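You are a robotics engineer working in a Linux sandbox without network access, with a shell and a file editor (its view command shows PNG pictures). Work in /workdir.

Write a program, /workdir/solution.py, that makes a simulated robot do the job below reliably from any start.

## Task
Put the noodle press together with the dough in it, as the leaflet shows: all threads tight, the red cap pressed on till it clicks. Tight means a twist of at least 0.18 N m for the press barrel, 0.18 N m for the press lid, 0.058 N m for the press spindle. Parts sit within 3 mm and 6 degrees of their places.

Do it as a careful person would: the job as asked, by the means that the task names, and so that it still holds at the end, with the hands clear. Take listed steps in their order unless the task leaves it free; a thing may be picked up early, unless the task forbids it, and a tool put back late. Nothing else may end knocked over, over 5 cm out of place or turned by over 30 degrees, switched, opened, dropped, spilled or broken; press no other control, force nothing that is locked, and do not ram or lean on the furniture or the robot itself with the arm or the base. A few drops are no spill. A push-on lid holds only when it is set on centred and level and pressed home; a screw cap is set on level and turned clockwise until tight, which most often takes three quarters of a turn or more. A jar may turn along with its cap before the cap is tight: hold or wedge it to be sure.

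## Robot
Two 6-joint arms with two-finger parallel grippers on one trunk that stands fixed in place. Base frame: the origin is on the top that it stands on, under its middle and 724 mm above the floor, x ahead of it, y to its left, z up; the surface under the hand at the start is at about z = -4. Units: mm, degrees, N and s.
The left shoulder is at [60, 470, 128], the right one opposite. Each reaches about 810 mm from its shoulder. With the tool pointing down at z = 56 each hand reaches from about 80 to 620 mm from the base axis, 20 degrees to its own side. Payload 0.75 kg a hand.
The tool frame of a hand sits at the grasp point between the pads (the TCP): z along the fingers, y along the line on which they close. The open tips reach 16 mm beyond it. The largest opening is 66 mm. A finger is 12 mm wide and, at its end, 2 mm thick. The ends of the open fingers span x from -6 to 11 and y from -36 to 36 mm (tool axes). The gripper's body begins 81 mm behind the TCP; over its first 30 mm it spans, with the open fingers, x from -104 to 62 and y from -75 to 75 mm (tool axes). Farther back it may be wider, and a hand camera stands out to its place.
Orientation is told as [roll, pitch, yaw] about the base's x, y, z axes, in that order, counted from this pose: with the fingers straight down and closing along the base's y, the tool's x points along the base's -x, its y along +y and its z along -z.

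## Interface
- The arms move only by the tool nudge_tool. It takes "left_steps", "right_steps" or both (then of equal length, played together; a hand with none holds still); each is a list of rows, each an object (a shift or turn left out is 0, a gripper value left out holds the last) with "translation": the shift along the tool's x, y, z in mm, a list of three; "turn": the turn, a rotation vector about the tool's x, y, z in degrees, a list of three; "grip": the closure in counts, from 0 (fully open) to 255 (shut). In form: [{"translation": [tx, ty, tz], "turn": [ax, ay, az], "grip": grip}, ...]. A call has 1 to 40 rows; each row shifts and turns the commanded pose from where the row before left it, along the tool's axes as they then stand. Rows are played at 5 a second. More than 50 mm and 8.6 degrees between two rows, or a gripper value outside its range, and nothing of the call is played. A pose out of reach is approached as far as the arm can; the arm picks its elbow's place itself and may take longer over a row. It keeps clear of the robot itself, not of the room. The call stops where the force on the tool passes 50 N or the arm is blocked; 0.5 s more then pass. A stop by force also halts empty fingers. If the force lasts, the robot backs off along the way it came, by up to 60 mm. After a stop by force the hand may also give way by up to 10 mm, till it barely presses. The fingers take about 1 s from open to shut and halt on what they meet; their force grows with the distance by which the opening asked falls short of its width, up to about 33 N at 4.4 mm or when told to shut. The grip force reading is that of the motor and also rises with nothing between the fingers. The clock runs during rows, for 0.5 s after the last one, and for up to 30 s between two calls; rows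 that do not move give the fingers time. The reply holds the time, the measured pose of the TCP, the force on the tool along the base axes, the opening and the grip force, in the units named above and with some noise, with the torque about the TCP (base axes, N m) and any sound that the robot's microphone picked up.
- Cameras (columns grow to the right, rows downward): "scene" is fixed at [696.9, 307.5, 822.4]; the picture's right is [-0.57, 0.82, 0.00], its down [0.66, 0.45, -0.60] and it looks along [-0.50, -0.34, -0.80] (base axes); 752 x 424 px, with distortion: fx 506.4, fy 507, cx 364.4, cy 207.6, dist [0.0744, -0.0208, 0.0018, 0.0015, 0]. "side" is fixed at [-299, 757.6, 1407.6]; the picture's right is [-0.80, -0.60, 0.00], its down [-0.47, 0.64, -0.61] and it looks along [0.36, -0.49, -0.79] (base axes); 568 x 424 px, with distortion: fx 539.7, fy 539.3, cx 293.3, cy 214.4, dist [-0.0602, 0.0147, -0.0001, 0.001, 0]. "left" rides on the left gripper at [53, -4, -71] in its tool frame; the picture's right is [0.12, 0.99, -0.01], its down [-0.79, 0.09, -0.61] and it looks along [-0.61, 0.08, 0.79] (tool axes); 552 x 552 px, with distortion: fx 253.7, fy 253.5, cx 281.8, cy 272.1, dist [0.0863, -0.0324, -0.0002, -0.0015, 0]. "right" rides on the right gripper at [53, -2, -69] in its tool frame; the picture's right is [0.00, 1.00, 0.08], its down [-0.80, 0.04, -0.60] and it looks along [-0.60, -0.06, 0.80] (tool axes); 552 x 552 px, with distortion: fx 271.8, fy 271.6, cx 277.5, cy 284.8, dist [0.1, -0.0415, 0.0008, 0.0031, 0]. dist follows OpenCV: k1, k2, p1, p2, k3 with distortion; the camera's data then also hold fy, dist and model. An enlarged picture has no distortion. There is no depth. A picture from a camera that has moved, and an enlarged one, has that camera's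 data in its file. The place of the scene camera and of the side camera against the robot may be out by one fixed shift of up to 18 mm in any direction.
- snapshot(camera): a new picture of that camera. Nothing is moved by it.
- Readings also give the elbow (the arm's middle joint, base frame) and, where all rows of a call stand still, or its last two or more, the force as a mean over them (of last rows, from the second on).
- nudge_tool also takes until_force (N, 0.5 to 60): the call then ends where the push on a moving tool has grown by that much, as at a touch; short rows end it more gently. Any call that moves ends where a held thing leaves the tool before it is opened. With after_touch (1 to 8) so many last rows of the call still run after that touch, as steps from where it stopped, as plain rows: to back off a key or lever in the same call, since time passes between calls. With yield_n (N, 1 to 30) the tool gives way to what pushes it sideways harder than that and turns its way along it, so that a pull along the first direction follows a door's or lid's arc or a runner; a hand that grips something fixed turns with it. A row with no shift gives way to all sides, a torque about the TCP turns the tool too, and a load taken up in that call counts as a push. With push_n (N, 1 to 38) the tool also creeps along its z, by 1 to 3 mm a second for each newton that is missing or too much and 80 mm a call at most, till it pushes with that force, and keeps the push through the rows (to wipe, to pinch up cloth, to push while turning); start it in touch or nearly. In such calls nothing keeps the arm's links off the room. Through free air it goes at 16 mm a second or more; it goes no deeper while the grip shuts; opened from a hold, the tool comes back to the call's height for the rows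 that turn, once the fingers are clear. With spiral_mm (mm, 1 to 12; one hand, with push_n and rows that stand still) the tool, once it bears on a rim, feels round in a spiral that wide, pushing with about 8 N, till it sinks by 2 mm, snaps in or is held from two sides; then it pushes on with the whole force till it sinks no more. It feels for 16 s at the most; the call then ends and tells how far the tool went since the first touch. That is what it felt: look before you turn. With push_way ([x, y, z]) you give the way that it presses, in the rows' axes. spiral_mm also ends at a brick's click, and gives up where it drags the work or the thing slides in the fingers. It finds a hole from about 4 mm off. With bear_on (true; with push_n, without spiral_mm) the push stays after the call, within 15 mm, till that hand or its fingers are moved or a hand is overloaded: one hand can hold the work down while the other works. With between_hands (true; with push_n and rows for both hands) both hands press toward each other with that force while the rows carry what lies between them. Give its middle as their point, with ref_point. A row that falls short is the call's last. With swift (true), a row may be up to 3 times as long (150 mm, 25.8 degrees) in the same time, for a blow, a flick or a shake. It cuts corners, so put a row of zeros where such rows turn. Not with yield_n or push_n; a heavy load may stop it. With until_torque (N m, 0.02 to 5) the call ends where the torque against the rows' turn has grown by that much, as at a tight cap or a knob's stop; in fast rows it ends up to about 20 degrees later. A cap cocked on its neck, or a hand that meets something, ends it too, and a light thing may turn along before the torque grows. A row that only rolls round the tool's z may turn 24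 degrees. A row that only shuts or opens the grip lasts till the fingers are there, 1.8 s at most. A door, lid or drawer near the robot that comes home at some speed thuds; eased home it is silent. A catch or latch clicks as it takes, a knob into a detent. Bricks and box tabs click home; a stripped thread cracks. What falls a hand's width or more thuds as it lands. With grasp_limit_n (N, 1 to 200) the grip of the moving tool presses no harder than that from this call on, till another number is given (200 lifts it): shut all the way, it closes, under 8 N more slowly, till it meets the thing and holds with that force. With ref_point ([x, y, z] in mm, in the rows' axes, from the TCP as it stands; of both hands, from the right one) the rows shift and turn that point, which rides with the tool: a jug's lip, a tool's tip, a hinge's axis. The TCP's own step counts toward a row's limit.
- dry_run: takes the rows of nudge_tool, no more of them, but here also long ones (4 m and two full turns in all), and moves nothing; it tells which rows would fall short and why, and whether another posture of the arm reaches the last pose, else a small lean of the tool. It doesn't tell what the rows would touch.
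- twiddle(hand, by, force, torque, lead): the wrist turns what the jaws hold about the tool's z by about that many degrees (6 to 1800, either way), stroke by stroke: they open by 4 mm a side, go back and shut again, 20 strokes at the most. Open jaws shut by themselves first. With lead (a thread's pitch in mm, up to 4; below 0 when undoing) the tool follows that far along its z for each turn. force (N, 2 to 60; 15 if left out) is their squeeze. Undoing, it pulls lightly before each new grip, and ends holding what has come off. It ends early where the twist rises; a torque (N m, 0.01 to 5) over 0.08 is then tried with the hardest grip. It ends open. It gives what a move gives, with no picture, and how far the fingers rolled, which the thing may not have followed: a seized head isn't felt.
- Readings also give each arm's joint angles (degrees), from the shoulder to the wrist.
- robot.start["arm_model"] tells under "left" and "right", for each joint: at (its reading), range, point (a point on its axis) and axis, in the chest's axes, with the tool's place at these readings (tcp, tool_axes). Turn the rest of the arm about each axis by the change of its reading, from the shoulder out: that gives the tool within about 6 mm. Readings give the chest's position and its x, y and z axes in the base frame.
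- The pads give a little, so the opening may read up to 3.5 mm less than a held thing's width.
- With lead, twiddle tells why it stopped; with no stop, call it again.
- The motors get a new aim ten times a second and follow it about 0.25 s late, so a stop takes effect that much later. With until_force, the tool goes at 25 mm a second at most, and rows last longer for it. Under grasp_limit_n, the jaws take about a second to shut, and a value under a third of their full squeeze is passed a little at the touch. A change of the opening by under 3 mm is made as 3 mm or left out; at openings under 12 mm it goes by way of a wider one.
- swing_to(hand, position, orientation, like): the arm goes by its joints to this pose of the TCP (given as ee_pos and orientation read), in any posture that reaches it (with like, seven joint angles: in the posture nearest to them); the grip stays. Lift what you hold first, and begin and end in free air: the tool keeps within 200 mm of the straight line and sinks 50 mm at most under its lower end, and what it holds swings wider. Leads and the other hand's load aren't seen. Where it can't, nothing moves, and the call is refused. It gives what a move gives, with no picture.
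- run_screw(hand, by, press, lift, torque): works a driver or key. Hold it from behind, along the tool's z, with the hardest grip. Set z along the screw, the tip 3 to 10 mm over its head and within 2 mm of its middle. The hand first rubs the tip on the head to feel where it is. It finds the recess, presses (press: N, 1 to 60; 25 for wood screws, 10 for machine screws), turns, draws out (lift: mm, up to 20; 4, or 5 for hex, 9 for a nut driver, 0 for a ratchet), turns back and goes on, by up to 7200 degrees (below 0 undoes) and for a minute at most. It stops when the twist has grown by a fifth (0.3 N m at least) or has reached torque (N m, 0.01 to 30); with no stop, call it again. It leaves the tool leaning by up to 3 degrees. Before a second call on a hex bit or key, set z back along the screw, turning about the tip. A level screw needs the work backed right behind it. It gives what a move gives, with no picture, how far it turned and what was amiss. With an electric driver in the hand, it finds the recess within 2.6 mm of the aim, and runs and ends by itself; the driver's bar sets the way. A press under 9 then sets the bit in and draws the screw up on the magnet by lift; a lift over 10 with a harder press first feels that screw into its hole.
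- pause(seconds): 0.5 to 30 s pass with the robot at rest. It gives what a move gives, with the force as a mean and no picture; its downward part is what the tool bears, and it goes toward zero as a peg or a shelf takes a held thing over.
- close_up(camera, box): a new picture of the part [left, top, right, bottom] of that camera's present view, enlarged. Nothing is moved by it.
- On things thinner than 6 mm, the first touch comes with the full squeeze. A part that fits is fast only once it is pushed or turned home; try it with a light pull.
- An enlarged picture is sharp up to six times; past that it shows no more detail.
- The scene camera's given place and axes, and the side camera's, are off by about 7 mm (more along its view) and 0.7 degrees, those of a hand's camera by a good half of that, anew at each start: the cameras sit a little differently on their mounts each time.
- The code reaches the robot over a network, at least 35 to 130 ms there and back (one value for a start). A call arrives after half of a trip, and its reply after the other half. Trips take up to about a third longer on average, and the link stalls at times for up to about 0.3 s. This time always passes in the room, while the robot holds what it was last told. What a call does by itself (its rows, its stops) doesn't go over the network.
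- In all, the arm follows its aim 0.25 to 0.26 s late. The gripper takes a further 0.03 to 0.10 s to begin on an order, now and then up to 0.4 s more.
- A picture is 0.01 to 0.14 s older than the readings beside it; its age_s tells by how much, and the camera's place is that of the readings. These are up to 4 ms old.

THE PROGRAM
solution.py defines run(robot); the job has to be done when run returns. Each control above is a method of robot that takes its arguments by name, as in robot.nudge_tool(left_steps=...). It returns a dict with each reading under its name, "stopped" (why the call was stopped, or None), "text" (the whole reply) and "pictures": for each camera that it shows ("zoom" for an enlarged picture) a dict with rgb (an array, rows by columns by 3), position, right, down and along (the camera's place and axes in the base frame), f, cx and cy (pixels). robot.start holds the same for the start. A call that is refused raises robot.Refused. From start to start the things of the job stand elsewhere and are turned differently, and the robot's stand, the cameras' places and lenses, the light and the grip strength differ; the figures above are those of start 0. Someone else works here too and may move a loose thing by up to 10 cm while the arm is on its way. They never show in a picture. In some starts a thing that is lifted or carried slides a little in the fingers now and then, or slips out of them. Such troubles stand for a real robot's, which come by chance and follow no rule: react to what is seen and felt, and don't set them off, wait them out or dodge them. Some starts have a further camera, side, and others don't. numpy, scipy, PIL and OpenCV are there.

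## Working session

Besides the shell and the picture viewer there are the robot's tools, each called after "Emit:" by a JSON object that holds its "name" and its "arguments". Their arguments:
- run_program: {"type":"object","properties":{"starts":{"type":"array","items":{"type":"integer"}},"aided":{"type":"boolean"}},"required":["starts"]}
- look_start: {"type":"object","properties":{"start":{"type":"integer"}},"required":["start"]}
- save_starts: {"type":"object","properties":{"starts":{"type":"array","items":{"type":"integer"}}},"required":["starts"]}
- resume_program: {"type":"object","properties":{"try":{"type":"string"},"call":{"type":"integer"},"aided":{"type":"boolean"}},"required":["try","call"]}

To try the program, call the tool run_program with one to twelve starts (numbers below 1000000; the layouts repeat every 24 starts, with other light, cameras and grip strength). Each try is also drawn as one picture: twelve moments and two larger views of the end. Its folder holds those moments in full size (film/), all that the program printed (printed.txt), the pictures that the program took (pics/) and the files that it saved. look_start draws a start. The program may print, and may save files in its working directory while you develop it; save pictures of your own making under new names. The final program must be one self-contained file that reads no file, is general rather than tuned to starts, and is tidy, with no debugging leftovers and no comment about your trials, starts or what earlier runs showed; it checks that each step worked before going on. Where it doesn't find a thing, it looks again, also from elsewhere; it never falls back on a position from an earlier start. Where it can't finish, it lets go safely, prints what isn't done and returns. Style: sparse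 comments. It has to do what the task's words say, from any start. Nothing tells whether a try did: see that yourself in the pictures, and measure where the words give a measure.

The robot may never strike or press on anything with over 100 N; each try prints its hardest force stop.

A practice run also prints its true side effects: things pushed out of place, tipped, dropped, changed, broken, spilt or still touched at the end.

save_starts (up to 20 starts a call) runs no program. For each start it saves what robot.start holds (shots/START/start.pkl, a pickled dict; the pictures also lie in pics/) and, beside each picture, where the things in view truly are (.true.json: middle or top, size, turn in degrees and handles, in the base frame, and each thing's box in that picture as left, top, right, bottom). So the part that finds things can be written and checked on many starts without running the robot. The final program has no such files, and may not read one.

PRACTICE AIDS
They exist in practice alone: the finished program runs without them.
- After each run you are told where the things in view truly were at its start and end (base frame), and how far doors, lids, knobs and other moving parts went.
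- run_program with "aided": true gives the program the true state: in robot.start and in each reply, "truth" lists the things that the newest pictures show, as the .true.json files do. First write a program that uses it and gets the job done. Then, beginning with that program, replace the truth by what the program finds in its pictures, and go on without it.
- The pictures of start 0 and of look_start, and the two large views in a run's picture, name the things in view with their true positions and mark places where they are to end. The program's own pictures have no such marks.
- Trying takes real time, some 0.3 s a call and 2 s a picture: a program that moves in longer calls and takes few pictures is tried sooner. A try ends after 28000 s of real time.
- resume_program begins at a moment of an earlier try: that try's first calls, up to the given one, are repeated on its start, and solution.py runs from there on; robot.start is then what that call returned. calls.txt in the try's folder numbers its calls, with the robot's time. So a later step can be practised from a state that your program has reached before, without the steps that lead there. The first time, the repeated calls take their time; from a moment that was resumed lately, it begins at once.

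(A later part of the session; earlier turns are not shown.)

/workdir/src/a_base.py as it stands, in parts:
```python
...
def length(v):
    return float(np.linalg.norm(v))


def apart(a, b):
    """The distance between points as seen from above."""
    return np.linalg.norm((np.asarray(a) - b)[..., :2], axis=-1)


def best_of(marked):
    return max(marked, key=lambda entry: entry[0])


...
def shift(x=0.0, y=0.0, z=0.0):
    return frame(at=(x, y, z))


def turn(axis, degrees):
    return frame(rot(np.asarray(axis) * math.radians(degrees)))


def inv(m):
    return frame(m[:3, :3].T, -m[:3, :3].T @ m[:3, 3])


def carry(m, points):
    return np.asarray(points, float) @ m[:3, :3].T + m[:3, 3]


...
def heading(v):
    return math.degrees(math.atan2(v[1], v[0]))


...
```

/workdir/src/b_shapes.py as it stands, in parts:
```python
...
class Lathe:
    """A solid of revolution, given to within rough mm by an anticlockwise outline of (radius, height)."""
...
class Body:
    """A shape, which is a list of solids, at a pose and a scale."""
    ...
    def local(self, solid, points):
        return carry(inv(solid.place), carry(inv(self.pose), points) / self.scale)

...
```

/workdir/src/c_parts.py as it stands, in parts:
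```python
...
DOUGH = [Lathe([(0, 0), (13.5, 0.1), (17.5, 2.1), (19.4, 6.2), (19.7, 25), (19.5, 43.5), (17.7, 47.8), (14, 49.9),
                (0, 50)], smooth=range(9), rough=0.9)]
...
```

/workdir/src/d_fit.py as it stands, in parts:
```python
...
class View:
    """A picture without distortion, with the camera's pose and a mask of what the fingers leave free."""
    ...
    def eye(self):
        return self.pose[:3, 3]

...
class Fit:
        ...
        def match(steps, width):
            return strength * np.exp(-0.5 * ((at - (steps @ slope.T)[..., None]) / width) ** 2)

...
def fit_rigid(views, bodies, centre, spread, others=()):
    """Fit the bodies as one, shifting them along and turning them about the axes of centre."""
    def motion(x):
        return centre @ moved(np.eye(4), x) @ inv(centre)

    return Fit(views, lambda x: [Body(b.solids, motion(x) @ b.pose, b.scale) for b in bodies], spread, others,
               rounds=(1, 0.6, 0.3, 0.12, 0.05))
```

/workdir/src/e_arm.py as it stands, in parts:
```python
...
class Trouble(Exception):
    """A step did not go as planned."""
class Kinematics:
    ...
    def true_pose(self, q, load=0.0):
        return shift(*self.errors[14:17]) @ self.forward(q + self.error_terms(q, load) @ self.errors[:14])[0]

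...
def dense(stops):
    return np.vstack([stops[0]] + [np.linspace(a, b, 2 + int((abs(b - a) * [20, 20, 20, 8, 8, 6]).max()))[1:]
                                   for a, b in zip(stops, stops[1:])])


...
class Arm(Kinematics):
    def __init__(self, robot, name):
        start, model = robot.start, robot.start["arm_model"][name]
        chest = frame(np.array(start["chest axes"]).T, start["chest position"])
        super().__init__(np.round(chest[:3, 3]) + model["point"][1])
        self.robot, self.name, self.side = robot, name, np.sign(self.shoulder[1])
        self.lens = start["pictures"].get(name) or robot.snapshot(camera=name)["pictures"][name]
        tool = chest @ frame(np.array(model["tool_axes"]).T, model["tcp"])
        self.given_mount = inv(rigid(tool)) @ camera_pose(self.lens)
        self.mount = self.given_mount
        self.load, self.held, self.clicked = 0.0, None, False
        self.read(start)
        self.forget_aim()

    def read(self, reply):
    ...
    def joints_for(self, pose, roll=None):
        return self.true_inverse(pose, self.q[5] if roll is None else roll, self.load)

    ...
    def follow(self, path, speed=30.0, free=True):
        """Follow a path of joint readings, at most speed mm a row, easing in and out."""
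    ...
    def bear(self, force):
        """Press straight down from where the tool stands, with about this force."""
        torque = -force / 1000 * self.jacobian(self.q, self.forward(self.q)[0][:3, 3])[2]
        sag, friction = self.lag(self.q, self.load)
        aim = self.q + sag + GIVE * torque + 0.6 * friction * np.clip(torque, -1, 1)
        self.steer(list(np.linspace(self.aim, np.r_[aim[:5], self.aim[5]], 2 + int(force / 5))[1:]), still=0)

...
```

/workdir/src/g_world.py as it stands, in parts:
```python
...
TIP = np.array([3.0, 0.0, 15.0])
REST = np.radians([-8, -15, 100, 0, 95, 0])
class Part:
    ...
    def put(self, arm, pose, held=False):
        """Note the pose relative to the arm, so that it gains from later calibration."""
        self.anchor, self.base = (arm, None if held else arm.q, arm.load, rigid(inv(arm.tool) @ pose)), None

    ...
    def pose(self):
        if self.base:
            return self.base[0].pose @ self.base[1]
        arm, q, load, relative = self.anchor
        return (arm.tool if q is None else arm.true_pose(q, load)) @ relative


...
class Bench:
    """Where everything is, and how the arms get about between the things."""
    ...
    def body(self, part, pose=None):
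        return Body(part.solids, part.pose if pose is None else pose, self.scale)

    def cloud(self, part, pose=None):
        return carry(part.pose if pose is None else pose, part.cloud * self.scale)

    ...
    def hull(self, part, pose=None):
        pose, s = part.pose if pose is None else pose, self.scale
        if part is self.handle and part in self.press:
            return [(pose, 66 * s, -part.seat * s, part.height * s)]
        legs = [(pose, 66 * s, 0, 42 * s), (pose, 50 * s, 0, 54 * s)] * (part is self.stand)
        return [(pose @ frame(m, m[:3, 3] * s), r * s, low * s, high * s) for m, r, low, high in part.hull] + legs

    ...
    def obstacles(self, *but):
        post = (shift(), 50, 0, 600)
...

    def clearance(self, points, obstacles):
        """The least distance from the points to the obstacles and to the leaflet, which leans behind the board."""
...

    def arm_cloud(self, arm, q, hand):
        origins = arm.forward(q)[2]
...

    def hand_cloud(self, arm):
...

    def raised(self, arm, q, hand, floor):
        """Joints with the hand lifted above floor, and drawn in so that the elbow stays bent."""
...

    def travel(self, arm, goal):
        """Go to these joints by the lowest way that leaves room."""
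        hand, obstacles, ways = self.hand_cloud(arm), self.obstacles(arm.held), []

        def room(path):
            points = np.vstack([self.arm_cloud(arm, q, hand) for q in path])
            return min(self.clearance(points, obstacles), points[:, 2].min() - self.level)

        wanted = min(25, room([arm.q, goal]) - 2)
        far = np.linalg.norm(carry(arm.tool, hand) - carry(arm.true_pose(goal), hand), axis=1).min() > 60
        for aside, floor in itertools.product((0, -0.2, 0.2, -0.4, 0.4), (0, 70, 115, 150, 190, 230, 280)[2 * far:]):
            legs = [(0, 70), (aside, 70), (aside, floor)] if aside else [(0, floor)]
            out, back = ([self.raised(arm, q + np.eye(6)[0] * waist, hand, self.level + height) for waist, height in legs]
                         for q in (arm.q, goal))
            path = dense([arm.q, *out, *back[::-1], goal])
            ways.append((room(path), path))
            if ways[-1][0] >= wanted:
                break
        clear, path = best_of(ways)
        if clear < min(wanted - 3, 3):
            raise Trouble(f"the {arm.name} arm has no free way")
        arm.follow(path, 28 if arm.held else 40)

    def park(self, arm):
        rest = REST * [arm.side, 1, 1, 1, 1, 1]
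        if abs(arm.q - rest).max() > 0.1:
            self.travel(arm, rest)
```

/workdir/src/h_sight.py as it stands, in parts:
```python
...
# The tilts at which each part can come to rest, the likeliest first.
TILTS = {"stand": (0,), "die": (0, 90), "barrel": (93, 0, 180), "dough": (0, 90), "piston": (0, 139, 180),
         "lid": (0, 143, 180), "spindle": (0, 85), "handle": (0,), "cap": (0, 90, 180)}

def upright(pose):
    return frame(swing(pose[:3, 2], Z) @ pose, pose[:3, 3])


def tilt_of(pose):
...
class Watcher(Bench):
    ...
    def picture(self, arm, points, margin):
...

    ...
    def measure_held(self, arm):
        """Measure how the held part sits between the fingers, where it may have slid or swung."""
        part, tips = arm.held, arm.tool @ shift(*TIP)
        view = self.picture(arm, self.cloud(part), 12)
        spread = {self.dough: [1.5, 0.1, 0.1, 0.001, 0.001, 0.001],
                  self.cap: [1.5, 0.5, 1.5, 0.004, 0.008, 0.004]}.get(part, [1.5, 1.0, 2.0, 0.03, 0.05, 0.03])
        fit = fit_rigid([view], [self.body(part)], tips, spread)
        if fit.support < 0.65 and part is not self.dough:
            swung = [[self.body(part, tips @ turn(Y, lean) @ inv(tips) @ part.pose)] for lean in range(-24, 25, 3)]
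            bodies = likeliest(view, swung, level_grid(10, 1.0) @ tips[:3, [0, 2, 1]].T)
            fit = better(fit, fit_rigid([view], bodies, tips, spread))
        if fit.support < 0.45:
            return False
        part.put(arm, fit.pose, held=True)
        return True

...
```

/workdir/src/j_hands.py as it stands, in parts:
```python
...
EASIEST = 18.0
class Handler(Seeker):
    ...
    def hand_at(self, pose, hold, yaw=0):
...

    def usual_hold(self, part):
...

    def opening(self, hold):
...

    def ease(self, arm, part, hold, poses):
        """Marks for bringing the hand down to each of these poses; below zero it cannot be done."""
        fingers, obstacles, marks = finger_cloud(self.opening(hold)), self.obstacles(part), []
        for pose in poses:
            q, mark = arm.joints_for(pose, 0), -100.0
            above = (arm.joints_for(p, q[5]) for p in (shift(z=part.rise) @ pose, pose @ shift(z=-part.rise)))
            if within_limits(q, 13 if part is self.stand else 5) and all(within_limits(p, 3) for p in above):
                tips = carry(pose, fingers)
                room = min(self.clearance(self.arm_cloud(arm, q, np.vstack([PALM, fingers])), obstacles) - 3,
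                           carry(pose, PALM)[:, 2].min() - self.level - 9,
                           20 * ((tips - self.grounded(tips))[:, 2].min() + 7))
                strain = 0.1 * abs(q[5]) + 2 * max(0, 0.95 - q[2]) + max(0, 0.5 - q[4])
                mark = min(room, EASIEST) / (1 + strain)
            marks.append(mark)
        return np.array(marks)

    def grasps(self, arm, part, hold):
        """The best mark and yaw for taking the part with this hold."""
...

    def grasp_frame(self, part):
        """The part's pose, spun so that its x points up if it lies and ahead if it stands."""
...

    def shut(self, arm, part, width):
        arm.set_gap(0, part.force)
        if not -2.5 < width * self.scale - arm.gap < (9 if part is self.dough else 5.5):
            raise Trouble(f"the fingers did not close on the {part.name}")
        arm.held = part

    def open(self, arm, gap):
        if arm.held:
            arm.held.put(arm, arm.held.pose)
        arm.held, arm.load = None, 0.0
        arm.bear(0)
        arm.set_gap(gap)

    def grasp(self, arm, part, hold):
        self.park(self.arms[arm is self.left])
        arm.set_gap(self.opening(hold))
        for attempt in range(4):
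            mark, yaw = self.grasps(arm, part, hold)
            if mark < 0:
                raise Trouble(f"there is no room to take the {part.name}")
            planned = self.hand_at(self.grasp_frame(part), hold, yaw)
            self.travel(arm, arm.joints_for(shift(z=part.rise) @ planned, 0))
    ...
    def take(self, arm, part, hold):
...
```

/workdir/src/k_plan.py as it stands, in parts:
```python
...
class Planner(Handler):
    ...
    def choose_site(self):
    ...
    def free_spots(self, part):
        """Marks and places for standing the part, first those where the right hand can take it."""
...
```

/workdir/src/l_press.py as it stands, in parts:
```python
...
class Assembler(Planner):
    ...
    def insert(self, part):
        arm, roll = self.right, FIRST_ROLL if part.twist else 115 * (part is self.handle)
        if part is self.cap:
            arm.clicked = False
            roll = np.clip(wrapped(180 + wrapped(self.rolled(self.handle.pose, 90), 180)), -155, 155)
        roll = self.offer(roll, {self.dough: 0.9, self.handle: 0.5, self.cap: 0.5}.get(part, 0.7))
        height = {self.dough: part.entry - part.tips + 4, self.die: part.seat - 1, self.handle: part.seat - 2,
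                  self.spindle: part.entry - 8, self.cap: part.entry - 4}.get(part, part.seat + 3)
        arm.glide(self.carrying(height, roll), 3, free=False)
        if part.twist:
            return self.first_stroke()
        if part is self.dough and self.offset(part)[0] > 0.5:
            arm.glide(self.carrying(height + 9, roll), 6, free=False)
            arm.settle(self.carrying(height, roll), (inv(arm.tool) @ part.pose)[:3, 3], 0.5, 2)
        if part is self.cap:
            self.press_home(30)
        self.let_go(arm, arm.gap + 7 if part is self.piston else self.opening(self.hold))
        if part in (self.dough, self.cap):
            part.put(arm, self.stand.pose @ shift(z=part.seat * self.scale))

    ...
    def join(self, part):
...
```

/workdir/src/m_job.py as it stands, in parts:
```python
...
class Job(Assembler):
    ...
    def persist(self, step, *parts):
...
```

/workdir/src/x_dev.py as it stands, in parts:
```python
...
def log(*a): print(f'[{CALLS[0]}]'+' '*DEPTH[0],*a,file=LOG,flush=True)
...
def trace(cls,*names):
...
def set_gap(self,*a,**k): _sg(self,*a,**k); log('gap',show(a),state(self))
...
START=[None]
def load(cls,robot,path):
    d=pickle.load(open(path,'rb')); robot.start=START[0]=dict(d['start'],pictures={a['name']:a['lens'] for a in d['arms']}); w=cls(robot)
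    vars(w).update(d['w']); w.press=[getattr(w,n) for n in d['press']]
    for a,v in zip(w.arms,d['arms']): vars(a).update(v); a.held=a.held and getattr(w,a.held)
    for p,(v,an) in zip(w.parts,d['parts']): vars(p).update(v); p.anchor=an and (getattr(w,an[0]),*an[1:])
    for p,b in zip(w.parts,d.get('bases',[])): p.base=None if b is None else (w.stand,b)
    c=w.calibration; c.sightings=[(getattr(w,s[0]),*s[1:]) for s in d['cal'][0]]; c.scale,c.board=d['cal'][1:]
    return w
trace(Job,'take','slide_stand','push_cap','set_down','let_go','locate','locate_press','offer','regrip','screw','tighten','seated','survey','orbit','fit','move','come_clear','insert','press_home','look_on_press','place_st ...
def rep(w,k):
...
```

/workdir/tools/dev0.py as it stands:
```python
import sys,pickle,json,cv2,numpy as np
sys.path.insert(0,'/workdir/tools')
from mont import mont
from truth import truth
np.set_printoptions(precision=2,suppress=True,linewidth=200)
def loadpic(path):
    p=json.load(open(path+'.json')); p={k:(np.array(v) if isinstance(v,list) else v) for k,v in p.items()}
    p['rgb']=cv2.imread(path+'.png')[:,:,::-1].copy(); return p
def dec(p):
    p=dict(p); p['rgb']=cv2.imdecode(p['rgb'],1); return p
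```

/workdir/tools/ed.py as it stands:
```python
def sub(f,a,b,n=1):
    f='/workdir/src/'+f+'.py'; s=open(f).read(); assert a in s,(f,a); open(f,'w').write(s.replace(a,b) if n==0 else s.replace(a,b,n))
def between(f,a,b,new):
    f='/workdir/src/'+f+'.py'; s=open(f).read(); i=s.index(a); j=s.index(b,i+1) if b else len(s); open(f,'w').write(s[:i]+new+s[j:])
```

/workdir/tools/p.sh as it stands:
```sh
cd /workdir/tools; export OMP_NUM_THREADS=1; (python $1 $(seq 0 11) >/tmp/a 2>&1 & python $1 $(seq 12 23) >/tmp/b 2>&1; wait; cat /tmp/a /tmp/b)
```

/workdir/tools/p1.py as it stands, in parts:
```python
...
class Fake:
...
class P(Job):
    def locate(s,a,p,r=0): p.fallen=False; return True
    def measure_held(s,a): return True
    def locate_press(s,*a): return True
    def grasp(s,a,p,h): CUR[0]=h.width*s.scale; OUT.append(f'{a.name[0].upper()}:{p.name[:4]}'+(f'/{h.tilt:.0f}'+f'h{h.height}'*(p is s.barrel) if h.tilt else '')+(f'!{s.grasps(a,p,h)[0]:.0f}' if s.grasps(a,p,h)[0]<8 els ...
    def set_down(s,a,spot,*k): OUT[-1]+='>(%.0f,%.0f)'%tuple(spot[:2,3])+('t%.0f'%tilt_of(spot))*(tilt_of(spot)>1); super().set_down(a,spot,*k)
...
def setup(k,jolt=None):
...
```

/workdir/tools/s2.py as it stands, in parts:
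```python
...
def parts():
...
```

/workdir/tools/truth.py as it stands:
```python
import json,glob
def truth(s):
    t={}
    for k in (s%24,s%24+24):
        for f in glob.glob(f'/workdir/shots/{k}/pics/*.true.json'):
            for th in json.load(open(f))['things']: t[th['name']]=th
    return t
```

View /tmp/m.jpg

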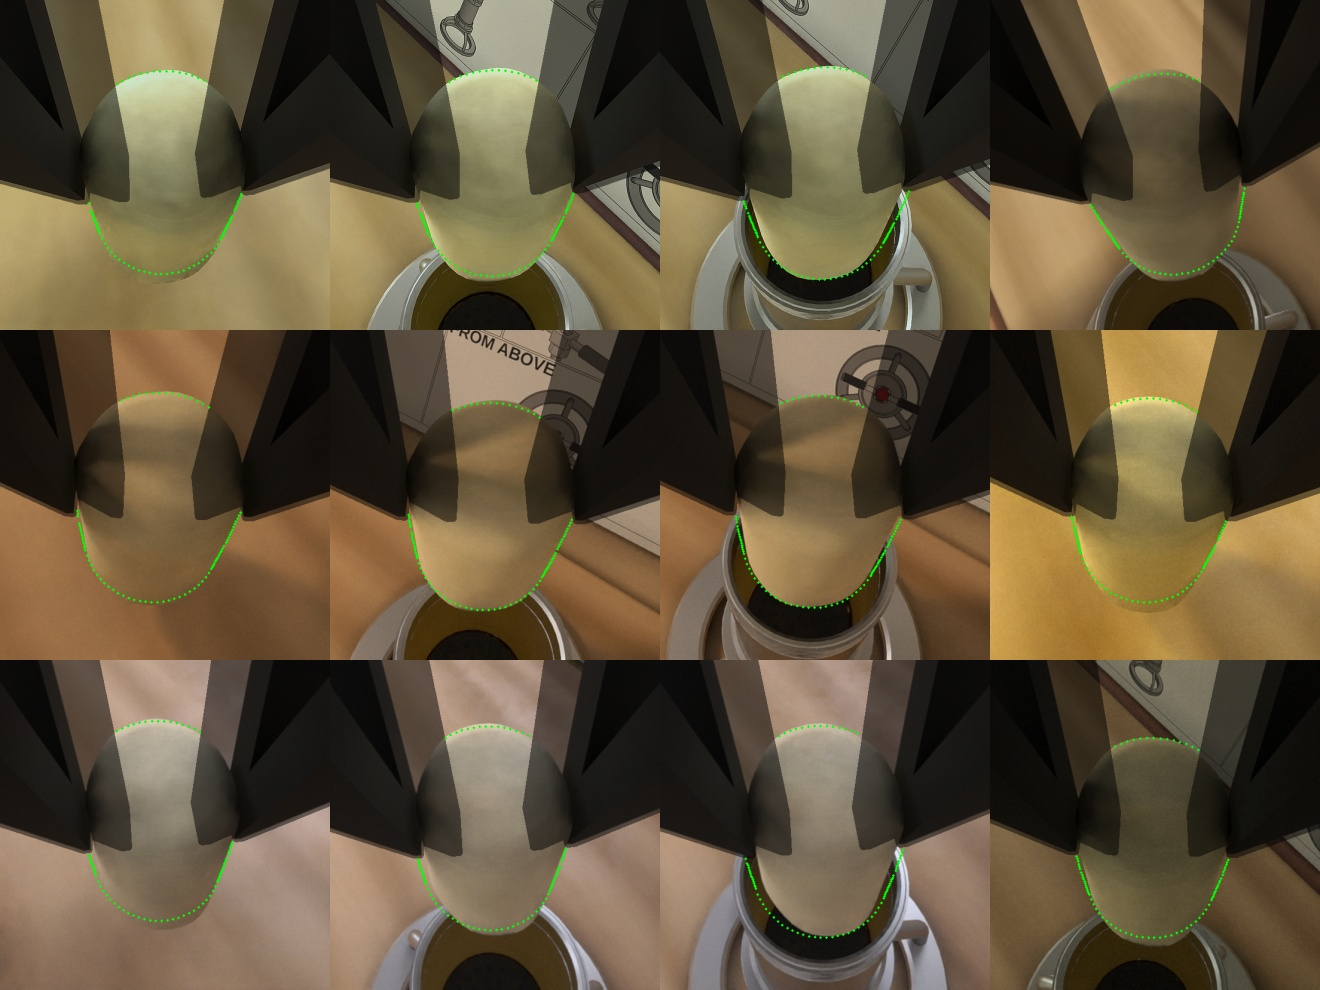

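```bash
cd /workdir/tools && python - <<'E'
from ed import *
sub('b_shapes','return carry(inv(solid.place), carry','return carry(np.linalg.inv(solid.place), carry')
E
cat > /tmp/d4.py <<'E'
import sys,re; sys.path.insert(0,'/workdir/tools')
from dev1 import *
import glob,pickle,os
D=pickle.load(open('/tmp/dh.pkl','rb')); C=[]
for d,F in D.items():
    if not F: continue
    L=open(glob.glob('/workdir/runs/02[589]_start'+d.split('start')[1])[0]+'/log.txt').read().split('\n')
    G=[(int(m[1]),float(m[2])) for l in L for m in [re.match(r'\[(\d+)\].*\] gap (\S+) \S+N',l)] if m]
    for f in F[-3:]:
        f['gap']=[g for c,g in G if c<=f['call']][-1]; f['d']=d; C.append(f)
def go(f,g0,bx,bz,spread=[1.5,.1,2,.001,.001,.001],rough=.6):
    v=View(cv2.imdecode(f['jpg'],1)[:,:,::-1].copy(),f['f'],f['c'],f['pose'],cv2.imdecode(f['free'],0)); tips=f['centre']; k=min(1,(f['gap']+g0)/39.4/f['s'])
    S=[Lathe(DOUGH[0].a,np.diag([k**-bx,k,k**-bz,1]),smooth=range(9),rough=rough)]
    p=f['p0']@turn(Z,heading((inv(f['p0'])@tips)[:3,0]))
    fit=fit_rigid([v],[Body(S,p,f['s'])],tips,spread)
    return v,fit,[fit.support,*((fit.pose[:3,3]-tips[:3,3])@tips[:3,:3]-[0,0,36*f['s']])[[0,2]]]
if __name__=='__main__':
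  for g0,bx,bz in eval(sys.argv[1]):
    R=np.array([go(f,g0,bx,bz)[2] for f in C[::2]]); print(g0,bx,bz,R.mean(0).round(3),R.std(0).round(2),flush=True)
E
export OMP_NUM_THREADS=1; python /tmp/d4.py "[(g,.5,.5) for g in(-2,-1,0,1,2)]+[(0,0,0),(0,1,0)]" & python /tmp/d4.py "[(0,.5,0),(0,.25,.25),(0,.25,0),(0,.75,.0),(0,.4,.4),(0,.6,.6),(0,0,.5)]"; wait
```

```text
0 0.5 0 [ 0.84 -1.06 -0.47] [0.07 1.   1.87]
-2 0.5 0.5 [0.7  0.49 1.29] [0.09 1.25 2.1 ]
0 0.25 0.25 [ 0.84 -0.78 -0.27] [0.09 0.99 2.11]
-1 0.5 0.5 [ 0.75 -0.43  1.31] [0.08 1.13 2.54]
0 0.25 0 [ 0.85 -0.68 -1.25] [0.07 0.99 1.96]
0 0.5 0.5 [ 0.81 -1.2   1.79] [0.09 1.04 2.17]
0 0.75 0.0 [ 0.81 -1.42 -0.06] [0.09 1.01 2.22]
1 0.5 0.5 [ 0.83 -1.71  1.86] [0.08 0.95 2.12]
2 0.5 0.5 [ 0.81 -2.08  1.88] [0.09 0.94 2.23]
0 0.4 0.4 [ 0.82 -1.04  0.98] [0.09 1.01 2.07]
0 0.6 0.6 [ 0.79 -1.34  2.13] [0.1  1.04 2.57]
0 0 0 [ 0.85 -0.26 -2.06] [0.07 1.01 2.07]
0 0 0.5 [ 0.84 -0.5   0.34] [0.09 1.01 2.04]
0 1 0 [ 0.78 -1.72  0.71] [0.09 1.03 2.21]
```

```bash
cd /workdir/tools && cat > /tmp/d5.py <<'E'
from d4 import *
C2=[]
for d,F in D.items():
    if not F or '88' in d: continue
    k=len(F)-1
    while k>0 and F[k]['call']-F[k-1]['call']<16: k-=1
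    f0=F[k]
    for f in F[-3:]:
        g=dict(f); g['p0']=f['centre']@inv(f0['centre'])@f0['p0']; C2.append(g)
for g0,bx,bz,sz,ro in eval(sys.argv[1]):
    R=[]
    for f in C2:
        v,fit,r=go(f,g0,bx,bz,[1.5,.1,sz,.001,.001,.001],ro); R.append([fit.support,*((fit.pose[:3,3]-f['p0'][:3,3])@f['centre'][:3,:3])[[0,2]]])
    R=np.array(R); print(g0,bx,bz,sz,ro,'all',R.mean(0).round(2),R.std(0).round(2),'last',R[2::3].mean(0).round(3),R[2::3].std(0).round(2),R[:,0].min().round(2),flush=True)
E
cd /tmp; export OMP_NUM_THREADS=1; python /tmp/d5.py "[(g,b,0,2,.6) for g in(0,1,2) for b in(0,.2,.4)]" >/tmp/a & python /tmp/d5.py "[(1,b,b,2,.6) for b in(.1,.2,.3,.4,.5)]+[(1,.2,.2,.1,.6),(1,.2,.2,1,.6),(1,.2,.2,1,.9)]" >/tmp/b; wait; cat /tmp/a /tmp/b
```

```text
0 0 0 2 0.6 all [ 0.84  0.55 -0.46] [0.08 1.06 2.17] last [ 0.9   0.95 -0.76] [0.05 1.03 2.22] 0.57
0 0.2 0 2 0.6 all [0.84 0.21 0.17] [0.08 1.05 2.13] last [ 0.89  0.65 -0.16] [0.05 1.02 2.17] 0.57
0 0.4 0 2 0.6 all [ 0.83 -0.11  0.82] [0.08 1.06 2.12] last [0.88 0.4  0.43] [0.06 1.05 2.19] 0.59
1 0 0 2 0.6 all [ 0.82 -0.09  0.64] [0.08 1.15 2.19] last [0.87 0.36 0.27] [0.06 1.07 2.23] 0.54
1 0.2 0 2 0.6 all [ 0.83 -0.36  1.11] [0.08 1.08 2.13] last [0.88 0.06 0.79] [0.06 1.03 2.16] 0.55
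1 0.4 0 2 0.6 all [ 0.84 -0.62  1.59] [0.08 1.06 2.09] last [ 0.89 -0.19  1.26] [0.05 1.03 2.1 ] 0.56
2 0 0 2 0.6 all [ 0.77 -0.71  1.73] [0.08 1.31 2.23] last [ 0.82 -0.05  1.1 ] [0.07 1.08 2.25] 0.52
2 0.2 0 2 0.6 all [ 0.78 -0.88  2.03] [0.09 1.24 2.17] last [ 0.83 -0.28  1.48] [0.07 1.04 2.19] 0.52
2 0.4 0 2 0.6 all [ 0.79 -1.05  2.32] [0.09 1.19 2.13] last [ 0.84 -0.49  1.82] [0.07 1.04 2.17] 0.53
1 0.1 0.1 2 0.6 all [ 0.83 -0.27  1.26] [0.08 1.09 2.08] last [0.88 0.16 0.91] [0.06 1.04 2.12] 0.54
1 0.2 0.2 2 0.6 all [ 0.83 -0.46  1.88] [0.08 1.05 2.02] last [ 0.89 -0.04  1.56] [0.06 1.01 2.05] 0.55
1 0.3 0.3 2 0.6 all [ 0.84 -0.64  2.51] [0.08 1.02 1.99] last [ 0.89 -0.22  2.19] [0.06 1.   2.01] 0.55
1 0.4 0.4 2 0.6 all [ 0.83 -0.79  3.04] [0.08 1.03 1.96] last [ 0.88 -0.34  2.77] [0.05 1.02 2.  ] 0.55
1 0.5 0.5 2 0.6 all [ 0.83 -0.96  3.62] [0.08 1.02 1.94] last [ 0.87 -0.48  3.22] [0.06 0.98 1.85] 0.56
1 0.2 0.2 0.1 0.6 all [0.76 0.49 0.1 ] [0.1 1.9 0.1] last [0.8  0.88 0.06] [0.09 1.84 0.08] 0.48
1 0.2 0.2 1 0.6 all [ 0.83 -0.36  1.63] [0.08 1.15 1.76] last [0.88 0.07 1.37] [0.06 1.12 1.78] 0.54
1 0.2 0.2 1 0.9 all [ 0.85 -0.04  1.42] [0.06 1.27 1.73] last [0.88 0.72 0.75] [0.04 1.07 1.8 ] 0.69
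```

```bash
cd /tmp && cat > /tmp/d6.py <<'E'
from d4 import *
R=[]
for d,F in D.items():
    if not F or '88' in d: continue
    k=len(F)-1
    while k>0 and F[k]['call']-F[k-1]['call']<16: k-=1
    f0=F[k]; f=F[-1]; g=dict(f); g['p0']=f['centre']@inv(f0['centre'])@f0['p0']
    v,fit,r=go(g,.5,.25,0,[1.5,.1,2,.001,.001,.001],.6); ax=f['centre'][:3,:3]
    L=open(glob.glob('/workdir/runs/02[589]_start'+d.split('start')[1])[0]+'/log.txt').read()
    m=re.search(r'TT dough off \[ *(\S+) +(\S+?) *\]',L); s=re.search(r'SEAT dough \[ *(\S+) +(\S+)',L)
    R.append([(fit.pose-f['p1'])[:3,3]@ax[:,0],(g['p0']-f['p1'])[:3,3]@ax[:,0],np.array([float(m[1]),float(m[2])])@ax[:2,0],np.array([float(s[1]),float(s[2])])@ax[:2,0],(fit.pose-g['p0'])[:3,3]@ax[:,2]])
    print(d,np.round(R[-1],1))
R=np.array(R); print(np.corrcoef(R.T).round(2)); print(R.mean(0),R.std(0))
for t in (2,3): print([ (np.sqrt(((R[:,t]-e)**2).mean()).round(2)) for e in (0,R[:,0],R[:,1],(R[:,0]+R[:,1])/2)])
E
python /tmp/d6.py
```

```text
5_start68 [ 0.2 -1.4 -0.2  0.8 -0.9]
5_start69 [ 0.6  1.7  0.   0.7 -2.3]
5_start70 [-0.4 -1.6  0.   1.   0.1]
5_start72 [ 1.3  0.9 -0.7  0.2 -2.1]
5_start73 [-1.  -0.7  3.1  2.7  2. ]
5_start74 [-1.7 -0.8  0.4  0.8  4.1]
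8_start83 [-1.  -1.9 -0.4  0.3  1.6]
8_start84 [-15.2 -17.6  -1.3  -1.    5.6]
8_start85 [-0.4  0.2 -1.4 -0.7 -4.3]
8_start86 [ 0.5  0.1  0.8  0.1 -0.2]
8_start89 [-0.9 -2.6 -2.8 -1.   0.9]
8_start90 [-0.6 -0.2 -0.5  0.2 -0.3]
8_start91 [-0.9 -2.1 -0.7 -0.2  0.3]
_start100 [-0.3 -0.6 -0.5  0.9 -0.1]
_start101 [-2.4 -3.7 -1.4  0.1  3.1]
_start104 [-0.3  0.2 -0.7 -0.1  0.1]
_start106 [-0.8  0.4  1.3  1.5  1.2]
9_start93 [-0.1  0.2  0.   0.3 -1.2]
9_start95 [ 0.5  1.1  0.   1.4 -0.1]
9_start97 [-0.5  0.1  1.4  1.6  1.3]
9_start98 [-0.6 -0.9  2.6  3.4  1.3]
[[ 1.    0.97  0.22  0.33 -0.67]
 [ 0.97  1.    0.3   0.38 -0.66]
 [ 0.22  0.3   1.    0.9   0.13]
 [ 0.33  0.38  0.9   1.    0.09]
 [-0.67 -0.66  0.13  0.09  1.  ]]
[-1.14 -1.39 -0.05  0.61  0.48] [3.25 3.84 1.33 1.07 2.14]
[np.float64(1.33), np.float64(3.41), np.float64(3.9), np.float64(3.63)]
[np.float64(1.23), np.float64(3.54), np.float64(4.1), np.float64(3.79)]
```

```bash
cd /workdir/tools && python - <<'E'
from ed import *
between('h_sight','TILTS = {','\n\n\ndef upright','''TILTS = {"stand": (0,), "die": (0, 90), "barrel": (93, 0, 180), "dough": (0, 90), "piston": (0, 139, 90),
         "lid": (0, 143, 90, 180), "spindle": (0, 85), "handle": (0,), "cap": (0, 90, 180)}''')
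between('h_sight','    def measure_held','        if fit.support < 0.65','''    def squashed(self, arm):
        """The dough as the fingers flatten it."""
        pose = self.dough.pose
        squash = np.diag([1, min(1, arm.gap / (self.dough.width * self.scale)), 1, 1])
        return Body([Lathe(DOUGH[0].a, squash, range(9), 0.6)],
                    pose @ turn(Z, heading((inv(pose) @ arm.tool)[:3, 1]) - 90), self.scale)

    def measure_held(self, arm):
        """Measure how the held part sits between the fingers, where it may have slid or swung."""
        part, tips = arm.held, arm.tool @ shift(*TIP)
        view = self.picture(arm, self.cloud(part), 12)
        spread = {self.dough: [1.5, 0.1, 2.5, 0.001, 0.001, 0.001],
                  self.cap: [1.5, 0.5, 1.5, 0.004, 0.008, 0.004]}.get(part, [1.5, 1.0, 2.0, 0.03, 0.05, 0.03])
        fit = fit_rigid([view], [self.squashed(arm) if part is self.dough else self.body(part)], tips, spread)
''')
between('j_hands','    def shut','    def grasp(','''    def shut(self, arm, part, width):
        arm.set_gap(0, part.force)
        for _ in range(2):
            if part is self.dough and width * self.scale - arm.gap < 2.2:
                arm.set_gap(arm.gap + 10, part.force)
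                arm.set_gap(0, part.force)
        if not -2.5 < width * self.scale - arm.gap < (9 if part is self.dough else 5.5):
            raise Trouble(f"the fingers did not close on the {part.name}")
        arm.held = part

    def open(self, arm, gap):
        part = arm.held
        if part:
            part.put(arm, part.pose)
        arm.held, arm.load = None, 0.0
        arm.bear(0)
        if part is self.dough:
            arm.set_gap(arm.gap + 7, part.force)
        arm.set_gap(gap)

''')
sub('l_press','''        height = {self.dough: part.entry - part.tips + 4,''','''        tips = carry(inv(part.pose) @ arm.tool, TIP)[2] / self.scale
        height = {self.dough: part.entry - tips + 4,''')
E
cat > /tmp/t1.py <<'E'
import sys; sys.path.insert(0,'/workdir/tools')
from p1 import *
src=open('/workdir/src/x_dev.py').read(); START=[None]; exec(src[src.index('def load('):src.index('trace(Job')])
w=load(P,Fake(2),'/workdir/runs/029_start98/state_handle.pkl'); a=w.right; p=w.cap
p.put(w.left,shift(222.1,63.9,15)); a.q=REST*[a.side,1,1,1,1,1]; h=w.usual_hold(p); a.gap=w.opening(h)
mark,yaw=w.grasps(a,p,h); goal=a.joints_for(shift(z=p.rise)@w.hand_at(w.grasp_frame(p),h,yaw),0); print(mark,yaw,np.degrees(goal),w.stand.pose[:3,3])
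hand,obs=w.hand_cloud(a),w.obstacles()
for aside in (0,.2,.4):
  for fl in (70,150,280):
    q=w.raised(a,goal+np.eye(6)[0]*aside,hand,w.level+fl); print(aside,fl,np.degrees(q).round(),a.true_pose(q)[:3,3].round(),w.clearance(w.arm_cloud(a,q,hand),obs))
E
python /tmp/t1.py
```

```text
13.704968726731234 180 [  75.16   47.45   46.89   -3.97   86.93 -106.28] [272.14 -99.44  14.47]
0 70 [  75.   44.   47.   -4.   91. -107.] [216.  54. 107.] 14.877461606802854
0 150 [  75.   35.   47.   -4.   99. -107.] [207.  23. 187.] 15.699650116891744
0 280 [  75.   20.   47.   -4.  115. -108.] [183. -62. 315.] 30.92937185730996
0.2 70 [  87.   44.   47.   -4.   91. -107.] [109.  74. 107.] -29.519342399004596
0.2 150 [  87.   35.   47.   -4.   99. -107.] [106.  42. 187.] -41.617235944370485
0.2 280 [  87.   20.   47.   -4.  115. -108.] [ 99. -46. 315.] -22.53145281445039
0.4 70 [  98.   44.   47.   -4.   91. -107.] [ -1.  73. 107.] -38.83667021198644
0.4 150 [  98.   35.   47.   -4.   99. -107.] [  3.  41. 187.] -48.47934814774581
0.4 280 [  98.   20.   47.   -4.  115. -108.] [ 14. -47. 315.] -41.51543886440778
```

```bash
cd /workdir/tools && cat > p5.py <<'E'
"""free ways to a cap round the finished press"""
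from p1 import *
rng=np.random.default_rng(int(sys.argv[1]))
for k in map(int,sys.argv[1:]):
    w=setup(k); w.choose_site(); w.stand.put(w.left,shift(*w.site)); a=w.right; p=w.cap; h=w.usual_hold(p); t=time.time()
    for o in w.parts[1:-1]: w.join(o)
    S=[s for _,s in w.free_spots(p)]; bad=[]; n=0
    for s in S:
        if apart(s,w.left.shoulder)>640: continue
        p.put(w.left,shift(*s)); a.held=None; a.q=REST*[a.side,1,1,1,1,1]; a.gap=w.opening(h)
        if w.grasps(a,p,h)[0]<=2: continue
        n+=1; st='in'
        try: w.take(a,p,h); st='out'; w.insert(p)
        except Trouble as e: bad.append(f'{st}{s[:2].round()}')
        a.held=None; a.dead_ends=[]
    print(k,w.site[:2].round(),n,bad,round(time.time()-t),flush=True)
E
bash p.sh p5.py
```

```text
0 [283. -76.] 1 [] 1
1 [ 418. -196.] 36 [] 8
2 [267. -97.] 2 ['in[247.  63.]'] 2
3 [238. -62.] 4 ['in[175.  87.]'] 3
4 [264. -79.] 2 [] 2
5 [288. -76.] 1 [] 1
6 [ 378. -157.] 23 [] 6
7 [248. -84.] 5 ['in[216.  75.]'] 4
8 [ 363. -137.] 28 [] 7
9 [ 327. -125.] 11 [] 5
10 [259. -60.] 2 ['out[420. -41.]', 'in[178.  76.]'] 2
11 [228. -56.] 4 [] 3
12 [242. -60.] 3 [] 3
13 [ 279. -106.] 2 [] 2
14 [ 362. -129.] 21 [] 6
15 [ 348. -121.] 19 [] 6
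16 [260. -91.] 4 ['in[416. -37.]', 'in[226.  67.]'] 3
17 [ 390. -157.] 30 [] 7
18 [263. -68.] 2 [] 2
19 [ 396. -163.] 28 [] 6
20 [ 195. -101.] 13 ['out[123.  74.]', 'out[121. 104.]', 'out[125.  44.]'] 7
21 [227. -51.] 5 [] 2
22 [ 313. -118.] 7 [] 4
23 [ 422. -193.] 34 [] 6
```

```bash
cd /workdir/tools && python - <<'E'
from ed import *
between('g_world','    def travel','    def park','''    def room(self, arm, path):
        hand = self.hand_cloud(arm)
        points = np.vstack([self.arm_cloud(arm, q, hand) for q in path])
        return min(self.clearance(points, self.obstacles(arm.held)), points[:, 2].min() - self.level)

    def way_up(self, arm, q):
        """The roomiest way from these joints to above everything, turning waist and wrist on the way."""
        hand, ways = self.hand_cloud(arm), []
        for waist, roll, low in itertools.product((0, -0.07, 0.07, -0.2, 0.2, -0.4, 0.4), (0, -1, 1), (70, 160)):
            aside = q + [waist, 0, 0, 0, 0, roll]
            stops = [q] + [self.raised(arm, at, hand, self.level + z) for at, z in ((q, 70), (aside, low), (aside, 280))]
            ways.append((min(self.room(arm, dense(stops)), 25) - 5 * abs(waist) - abs(roll), stops))
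        return best_of(ways)[1]

    def travel(self, arm, goal):
        """Go to these joints by the lowest way that leaves room."""
        hand, ends, ways = self.hand_cloud(arm), (arm.q, goal), []
        wanted = min(25, self.room(arm, ends) - 2)
        far = np.linalg.norm(carry(arm.tool, hand) - carry(arm.true_pose(goal), hand), axis=1).min() > 60
        for floor in (0, 70, 115, 150, 190, 230, 280)[2 * far:]:
            path = dense([arm.q, *[self.raised(arm, q, hand, self.level + floor) for q in ends], goal])
            ways.append((self.room(arm, path), path))
            if ways[-1][0] >= wanted:
                break
        else:
            path = dense(self.way_up(arm, arm.q) + self.way_up(arm, goal)[::-1])
            ways.append((self.room(arm, path), path))
        clear, path = best_of(ways)
        if clear < min(wanted - 3, 3):
            arm.dead_ends.append(arm.true_pose(goal)[:3, 3])
            raise Trouble(f"the {arm.name} arm has no free way")
        arm.follow(path, 28 if arm.held else 40)

''')
sub('e_arm','self.load, self.held, self.clicked = 0.0, None, False','self.load, self.held, self.clicked, self.dead_ends = 0.0, None, False, []')
E
bash p.sh p5.py | grep -v '\[\]'
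```

```text
2 [267. -97.] 2 ['in[247.  63.]'] 2
3 [238. -62.] 4 ['in[175.  87.]'] 4
10 [259. -60.] 2 ['in[178.  76.]'] 2
20 [ 195. -101.] 13 ['out[121. 104.]'] 12
```

```bash
cd /workdir/tools && python - <<'E'
from ed import *
sub('g_world','return [(pose, 66 * s, -part.seat * s, part.height * s)]','return [(pose, 38 * s, -part.seat * s, 30 * s), (pose @ shift(z=7 * s) @ turn(Y, 90), 24, -72 * s, 72 * s)]')
sub('j_hands','''                mark = min(room, EASIEST) / (1 + strain)
''','''                barred = any(length((pose[:3, 3] - at) * [1, 1, 0.3]) < 25 for at in arm.dead_ends)
                mark = min(room, EASIEST) / (1 + strain) - 100 * barred
''')
E
bash p.sh p5.py | grep -v '\[\]'; bash p.sh p1.py
```

```text
0 [283. -76.] 1 ['in[213.  69.]'] 1
1 [ 418. -196.] 36 ['in[374. -39.]', 'in[434. -34.]'] 12
2 [267. -97.] 2 ['out[247.  63.]'] 3
3 [238. -62.] 4 ['out[175.  87.]'] 3
5 [288. -76.] 1 ['out[223.  77.]'] 2
6 [ 378. -157.] 23 ['out[370.   3.]'] 12
8 [ 363. -137.] 28 ['out[334.  22.]'] 11
9 [ 327. -125.] 11 ['out[276.  32.]'] 8
13 [ 279. -106.] 2 ['in[274.  54.]'] 3
14 [ 362. -129.] 21 ['in[325.  32.]'] 8
15 [ 348. -121.] 19 ['in[311.  40.]'] 7
17 [ 390. -157.] 30 ['out[347.   2.]', 'out[377.   3.]'] 11
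19 [ 396. -163.] 28 ['out[356.  25.]', 'in[357.  -5.]', 'out[387.  -3.]'] 13
20 [ 195. -101.] 16 ['out[184.  58.]'] 12
23 [ 422. -193.] 34 ['out[395. -33.]', 'out[425. -33.]'] 11
0 L:barr/-62h50>(235,40) R:die>(423,-357) R:stan>>(283,-76) L:doug>(223,70) L:pist>(253,72) L:lid>(264,53) d452 -37 sta79 dou41 pis39 11
1 L:barr/-62h50>(259,-100) R:doug>(258,-200) R:stan/-20>>(407,-187) L:die>(236,49) L:pist>(236,49) d448 sta74 3
2 L:barr/-81h72>(447,263) R:stan>>(267,-97) L:die>(257,53) L:barr>(267,33) L:doug/-20>(257,53) L:pist>(257,53) L:cap>(217,63) !!! the left arm has no free way d427 -40 sta71 dou43 9
3 L:barr/-54h72!4>(210,-193) R:stan/-20>>(238,-62) L:die>(215,87) L:doug>(346,10) L:pist>(346,10) d445 -37 sta75 die38 dou43 6
4 L:barr/45h72>(414,-77) R:cap>(340,-343) L:stan/-20>>(253,-88) L:die>(241,63) L:doug>(231,63) L:pist>(241,63) d428 -41 sta65 dou43 19
5 L:barr/-62h50>(376,152) R:die>(378,-339) R:lid>(445,-141) L:stan/-20>>(277,-85) L:barr>(241,36) L:doug>(282,45) L:pist>(263,65) R:cap/-20>(368,-338) d442 -38 sta63 dou43 pis39 17
6 L:barr/-71h60>(229,16) R:stan>>(378,-157) L:doug>(251,-23) L:pist>(252,-33) R:lid!5 L:cap>(241,-24) d447 sta59 9
7 L:barr/-63h50!8>(211,-215) R:cap>(443,-341) R:stan>>(248,-84) L:die>(246,66) L:doug>(246,66) L:pist>(226,65) d429 -37 sta47 dou40 11
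8 L:barr/-71h60>(213,35) R:stan>>(363,-137) L:die/-20>(345,12) L:doug>(276,-12) L:pist>(205,15) d450 sta66 6
9 L:barr/-71h60>(247,10) R:stan>>(327,-125) L:die>(368,-2) L:doug>(238,-1) L:pist>(238,-1) d436 sta52 7
10 L:barr/93h50>(435,293)t93 L:barr/-62h50>(394,-130) R:die>(300,-324) R:cap>(168,-204) L:stan/-45>>(259,-60) L:doug>(187,65) L:pist>(208,84) !!! the right arm has no free way d456 -37 sta68 pis39 8
11 L:barr/-54h72>(409,-139) R:lid>(329,-139) L:stan>>(228,-56) L:die>(358,18) L:doug>(346,-0) L:pist>(368,17) L:cap/20>(421,-40) d446 -37 sta47 die40 pis39 25
12 L:barr/93h50>(413,218)t93 L:barr/-62h50>(247,-190) R:cap/-20>(354,-386) R:stan>>(242,-60) L:die>(197,89) L:pist>(329,33) d449 -37 sta68 die38 pis39 16
13 L:barr/-71h72>(428,230) R:stan/-20>>(279,-106) L:die>(294,45) L:barr>(284,35) L:doug>(294,45) L:pist>(294,45) d425 -37 sta59 dou40 pis43 8
14 L:barr/54h50!3>(233,-56) R:lid>(428,-370) R:stan/-20>>(362,-129) L:doug>(244,-27) L:pist>(234,-26) d456 sta69 4
15 L:barr/-93h50>(361,298)t93 L:barr/-62h50>(201,32) R:die>(207,-158) R:lid>(209,-58) R:stan/-20>>(348,-121) L:doug>(281,21) L:pist>(281,21) d453 sta78 6
16 L:barr/93h50>(303,269)t93 L:barr/-54h50>(406,-148) R:die>(384,-361) R:cap/-20>(242,-223) L:stan/-20>>(258,-61) !!! the right arm has no free way d455 -37 sta74 dou40 9
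17 L:barr/-68h60>(240,-170) R:stan/-20>>(390,-157) L:die>(268,-19) L:doug>(278,-29) L:lid>(237,0) d455 -39 sta61 4
18 L:barr/-54h60>(382,-134) R:cap>(385,-325) R:stan>>(266,-88) L:die>(227,58) L:doug>(227,58) L:pist>(227,58) d434 sta56 21
19 L:barr/-81h72>(266,-180) R:doug>(253,-110) R:stan/-20>>(396,-163) L:die>(248,-10) L:pist>(269,-39) d455 sta77 5
20 L:barr/-71h60>(329,-142) R:stan>>(194,-81) L:doug>(329,-2) L:pist>(330,-12) L:cap>(369,1) R:cap!6 d411 sta50 8
21 L:barr/-71h72>(434,236) R:cap>(312,-343) R:stan>>(225,-71) L:die>(223,81) L:barr>(335,6) L:doug>(365,3) L:pist>(347,25) d432 -37 sta57 die38 dou41 pis40 13
22 L:barr/-62h50>(402,306) R:stan/-20>>(313,-118) L:die>(327,14) L:barr>(354,38) R:barr/-20h74.0>(424,-367) L:doug>(327,14) d433 sta71 29
23 L:barr/105h50>(451,118)t90 L:barr/-59h50>(255,-30) R:stan>>(422,-193) L:die/-20>(365,-22) L:doug>(275,-40) L:pist>(265,-40) d456 sta61 7
```

```bash
cd /workdir/tools && cat > /tmp/t2.py <<'E'
import sys; sys.path.insert(0,'/workdir/tools')
from p1 import *
import traceback
tv=Bench.travel
def travel(w,a,goal):
    try: tv(w,a,goal)
    except Trouble:
        print(a.name,a.held and a.held.name,[f.name for f in traceback.extract_stack()][-5:],'ends',w.room(a,[a.q]),w.room(a,[goal]))
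        st=w.way_up(a,a.q)+w.way_up(a,goal)[::-1]
        for q,n in zip(st,st[1:]+st[-1:]): print('  ',np.degrees(q).round(),a.true_pose(q)[:3,3].round(),round(w.room(a,dense([q,n]))))
        raise
Bench.travel=travel
for k in (2,10,16):
    w=setup(k)
    try:
        for p in w.parts[1:]: w.fit(p)
    except Trouble as e: pass
E
python /tmp/t2.py
```

```text
left cap ['bring', 'move', 'set_down', 'set_down', 'travel'] ends 24.015731707317244 15.439088685178994
   [-56.  14. 107.  -0.  60.   4.] [279. 150.  55.] 24
   [-56.  10. 102.  -0.  68.   4.] [279. 150. 101.] 70
   [-56.  10. 102.  -0.  68.   4.] [279. 150. 101.] 70
   [-56.   8.  63.  -0. 108.   4.] [279. 150. 311.] 138
   [-58.  19.  47.  -0. 113.  11.] [291. 107. 311.] 44
   [-58.  19.  89.  -0.  72.  11.] [296. 100. 101.] -7
   [-69.  19.  89.  -0.  72.  11.] [218.  60. 101.] -7
   [-69.  22.  93.   0.  65.  11.] [218.  60.  56.] 15
right None ['fit', 'take', 'grasp', 'grasp', 'travel'] ends 7.090853658536613 9.719886546559906
   [ 64.  22.  50.   0. 108. 149.] [259. -63. 276.] 7
   [ 64.  22.  50.   0. 108. 149.] [259. -63. 276.] 7
   [ 64.  22.  50.   0. 108. 149.] [259. -63. 276.] 7
   [ 64.  21.  47.   0. 112. 149.] [253. -75. 300.] 31
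   [ 79. -12.  89.  -0. 103.   8.] [ 114. -185.  301.] 47
   [ 79. -12. 112.  -0.  80.   8.] [ 114. -185.  180.] 0
   [ 68.  -6. 125.  -0.  62.   8.] [ 170. -201.   91.] 0
   [ 68.  -3. 128.  -0.  55.   8.] [ 170. -201.   58.] 10
right None ['fit', 'take', 'grasp', 'grasp', 'travel'] ends 7.612195121951217 11.362888270143431
   [ 64.  22.  49.   0. 108. 105.] [260. -63. 278.] 8
   [ 64.  22.  49.   0. 108. 105.] [260. -63. 278.] 8
   [ 64.  22.  49.   0. 108. 105.] [260. -63. 278.] 8
   [ 64.  20.  47.   0. 113. 105.] [251. -80. 306.] 35
   [ 54.  -8.  84.  -0. 104.  14.] [ 244. -221.  306.] 17
   [ 54.  -9. 108.  -0.  81.  14.] [ 244. -221.  186.] 2
   [ 54.  -3. 120.  -0.  63.  14.] [ 244. -221.   97.] 2
   [ 54.  -0. 123.  -0.  57.  14.] [ 244. -221.   64.] 11
```

```bash
cd /workdir/tools && python - <<'E'
from ed import *
sub('g_world','return [(pose, 38 * s, -part.seat * s, 30 * s), (pose @ shift(z=7 * s) @ turn(Y, 90), 24, -72 * s, 72 * s)]','return [(pose, 66 * s, -part.seat * s, part.height * s)]')
E
bash p.sh p1.py | grep 'cap\|!!!' | sed 's/ [LR]:\(barr\|die\|doug\|pist\|lid\)[^ ]*//g'
```

```text
2 R:stan>>(267,-97) L:cap>(217,63) R:cap!8 d427 -40 sta71 dou43 11
4 R:cap>(340,-343) L:stan/-20>>(253,-88) d428 -41 sta65 dou43 21
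5 L:stan/-20>>(277,-85) R:cap/-20>(368,-338) d442 -38 sta63 dou43 pis39 15
6 R:stan>>(378,-157) L:cap>(241,-24) d447 sta59 8
7 R:cap>(443,-341) R:stan>>(248,-84) d429 -37 sta47 dou40 11
10 R:cap>(168,-204) L:stan/-45>>(259,-60) d456 -37 sta68 pis39 8
11 L:stan>>(228,-56) L:cap/20>(421,-40) d446 -37 sta47 die40 pis39 24
12 R:cap/-20>(354,-386) R:stan>>(242,-60) d449 -37 sta68 die38 pis39 18
16 R:cap/-20>(242,-223) L:stan/-20>>(258,-61) d455 -37 sta74 dou40 10
18 R:cap>(385,-325) R:stan>>(266,-88) d434 sta56 23
20 R:stan>>(194,-81) L:cap>(369,1) d411 sta50 9
21 R:cap>(312,-343) R:stan>>(225,-71) d432 -37 sta57 die38 dou41 pis40 12
```

```bash
cd /workdir/tools && cat > /tmp/t1.py <<'E'
import sys; sys.path.insert(0,'/workdir/tools')
from p1 import *
src=open('/workdir/src/x_dev.py').read(); START=[None]; exec(src[src.index('def load('):src.index('trace(Job')])
P.survey=lambda s,*a:None
rooms=[]; f0=Arm.follow
for run in ('029_start98','028_start83'):
  for at in (None,(300,200),(420,120),(180,130),(380,40),(450,330)):
    w=load(P,Fake(2),f'/workdir/runs/{run}/state_handle.pkl'); OUT.clear(); t=time.time()
    for a in w.arms: a.dead_ends=[]
    if at: w.cap.put(w.left,shift(*at,w.level))
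    try: w.persist(w.fit,w.cap)
    except Trouble as e: OUT.append('FAILED')
    print(run,at,*OUT,round(time.time()-t))
E
python /tmp/t1.py
```

```text
029_start98 None L:cap>(222,64) R:cap 3
029_start98 (300, 200) L:cap>(222,64) R:cap 4
029_start98 (420, 120) L:cap>(222,64) R:cap 3
029_start98 (180, 130) R:cap/-20>(449,-169) R:cap 1
029_start98 (380, 40) L:cap>(222,64) R:cap 4
029_start98 (450, 330) L:cap>(222,64) R:cap 4
028_start83 None L:cap>(375,-8) R:cap 5
028_start83 (300, 200) L:cap/-20>(421,-44) R:cap 4
028_start83 (420, 120) L:cap/-20>(421,-44) R:cap 3
028_start83 (180, 130) R:cap/-20>(410,-133) R:cap 4
028_start83 (380, 40) R:cap/-20>(410,-133) R:cap 3
028_start83 (450, 330) L:cap/-20>(421,-44) R:cap 3
```

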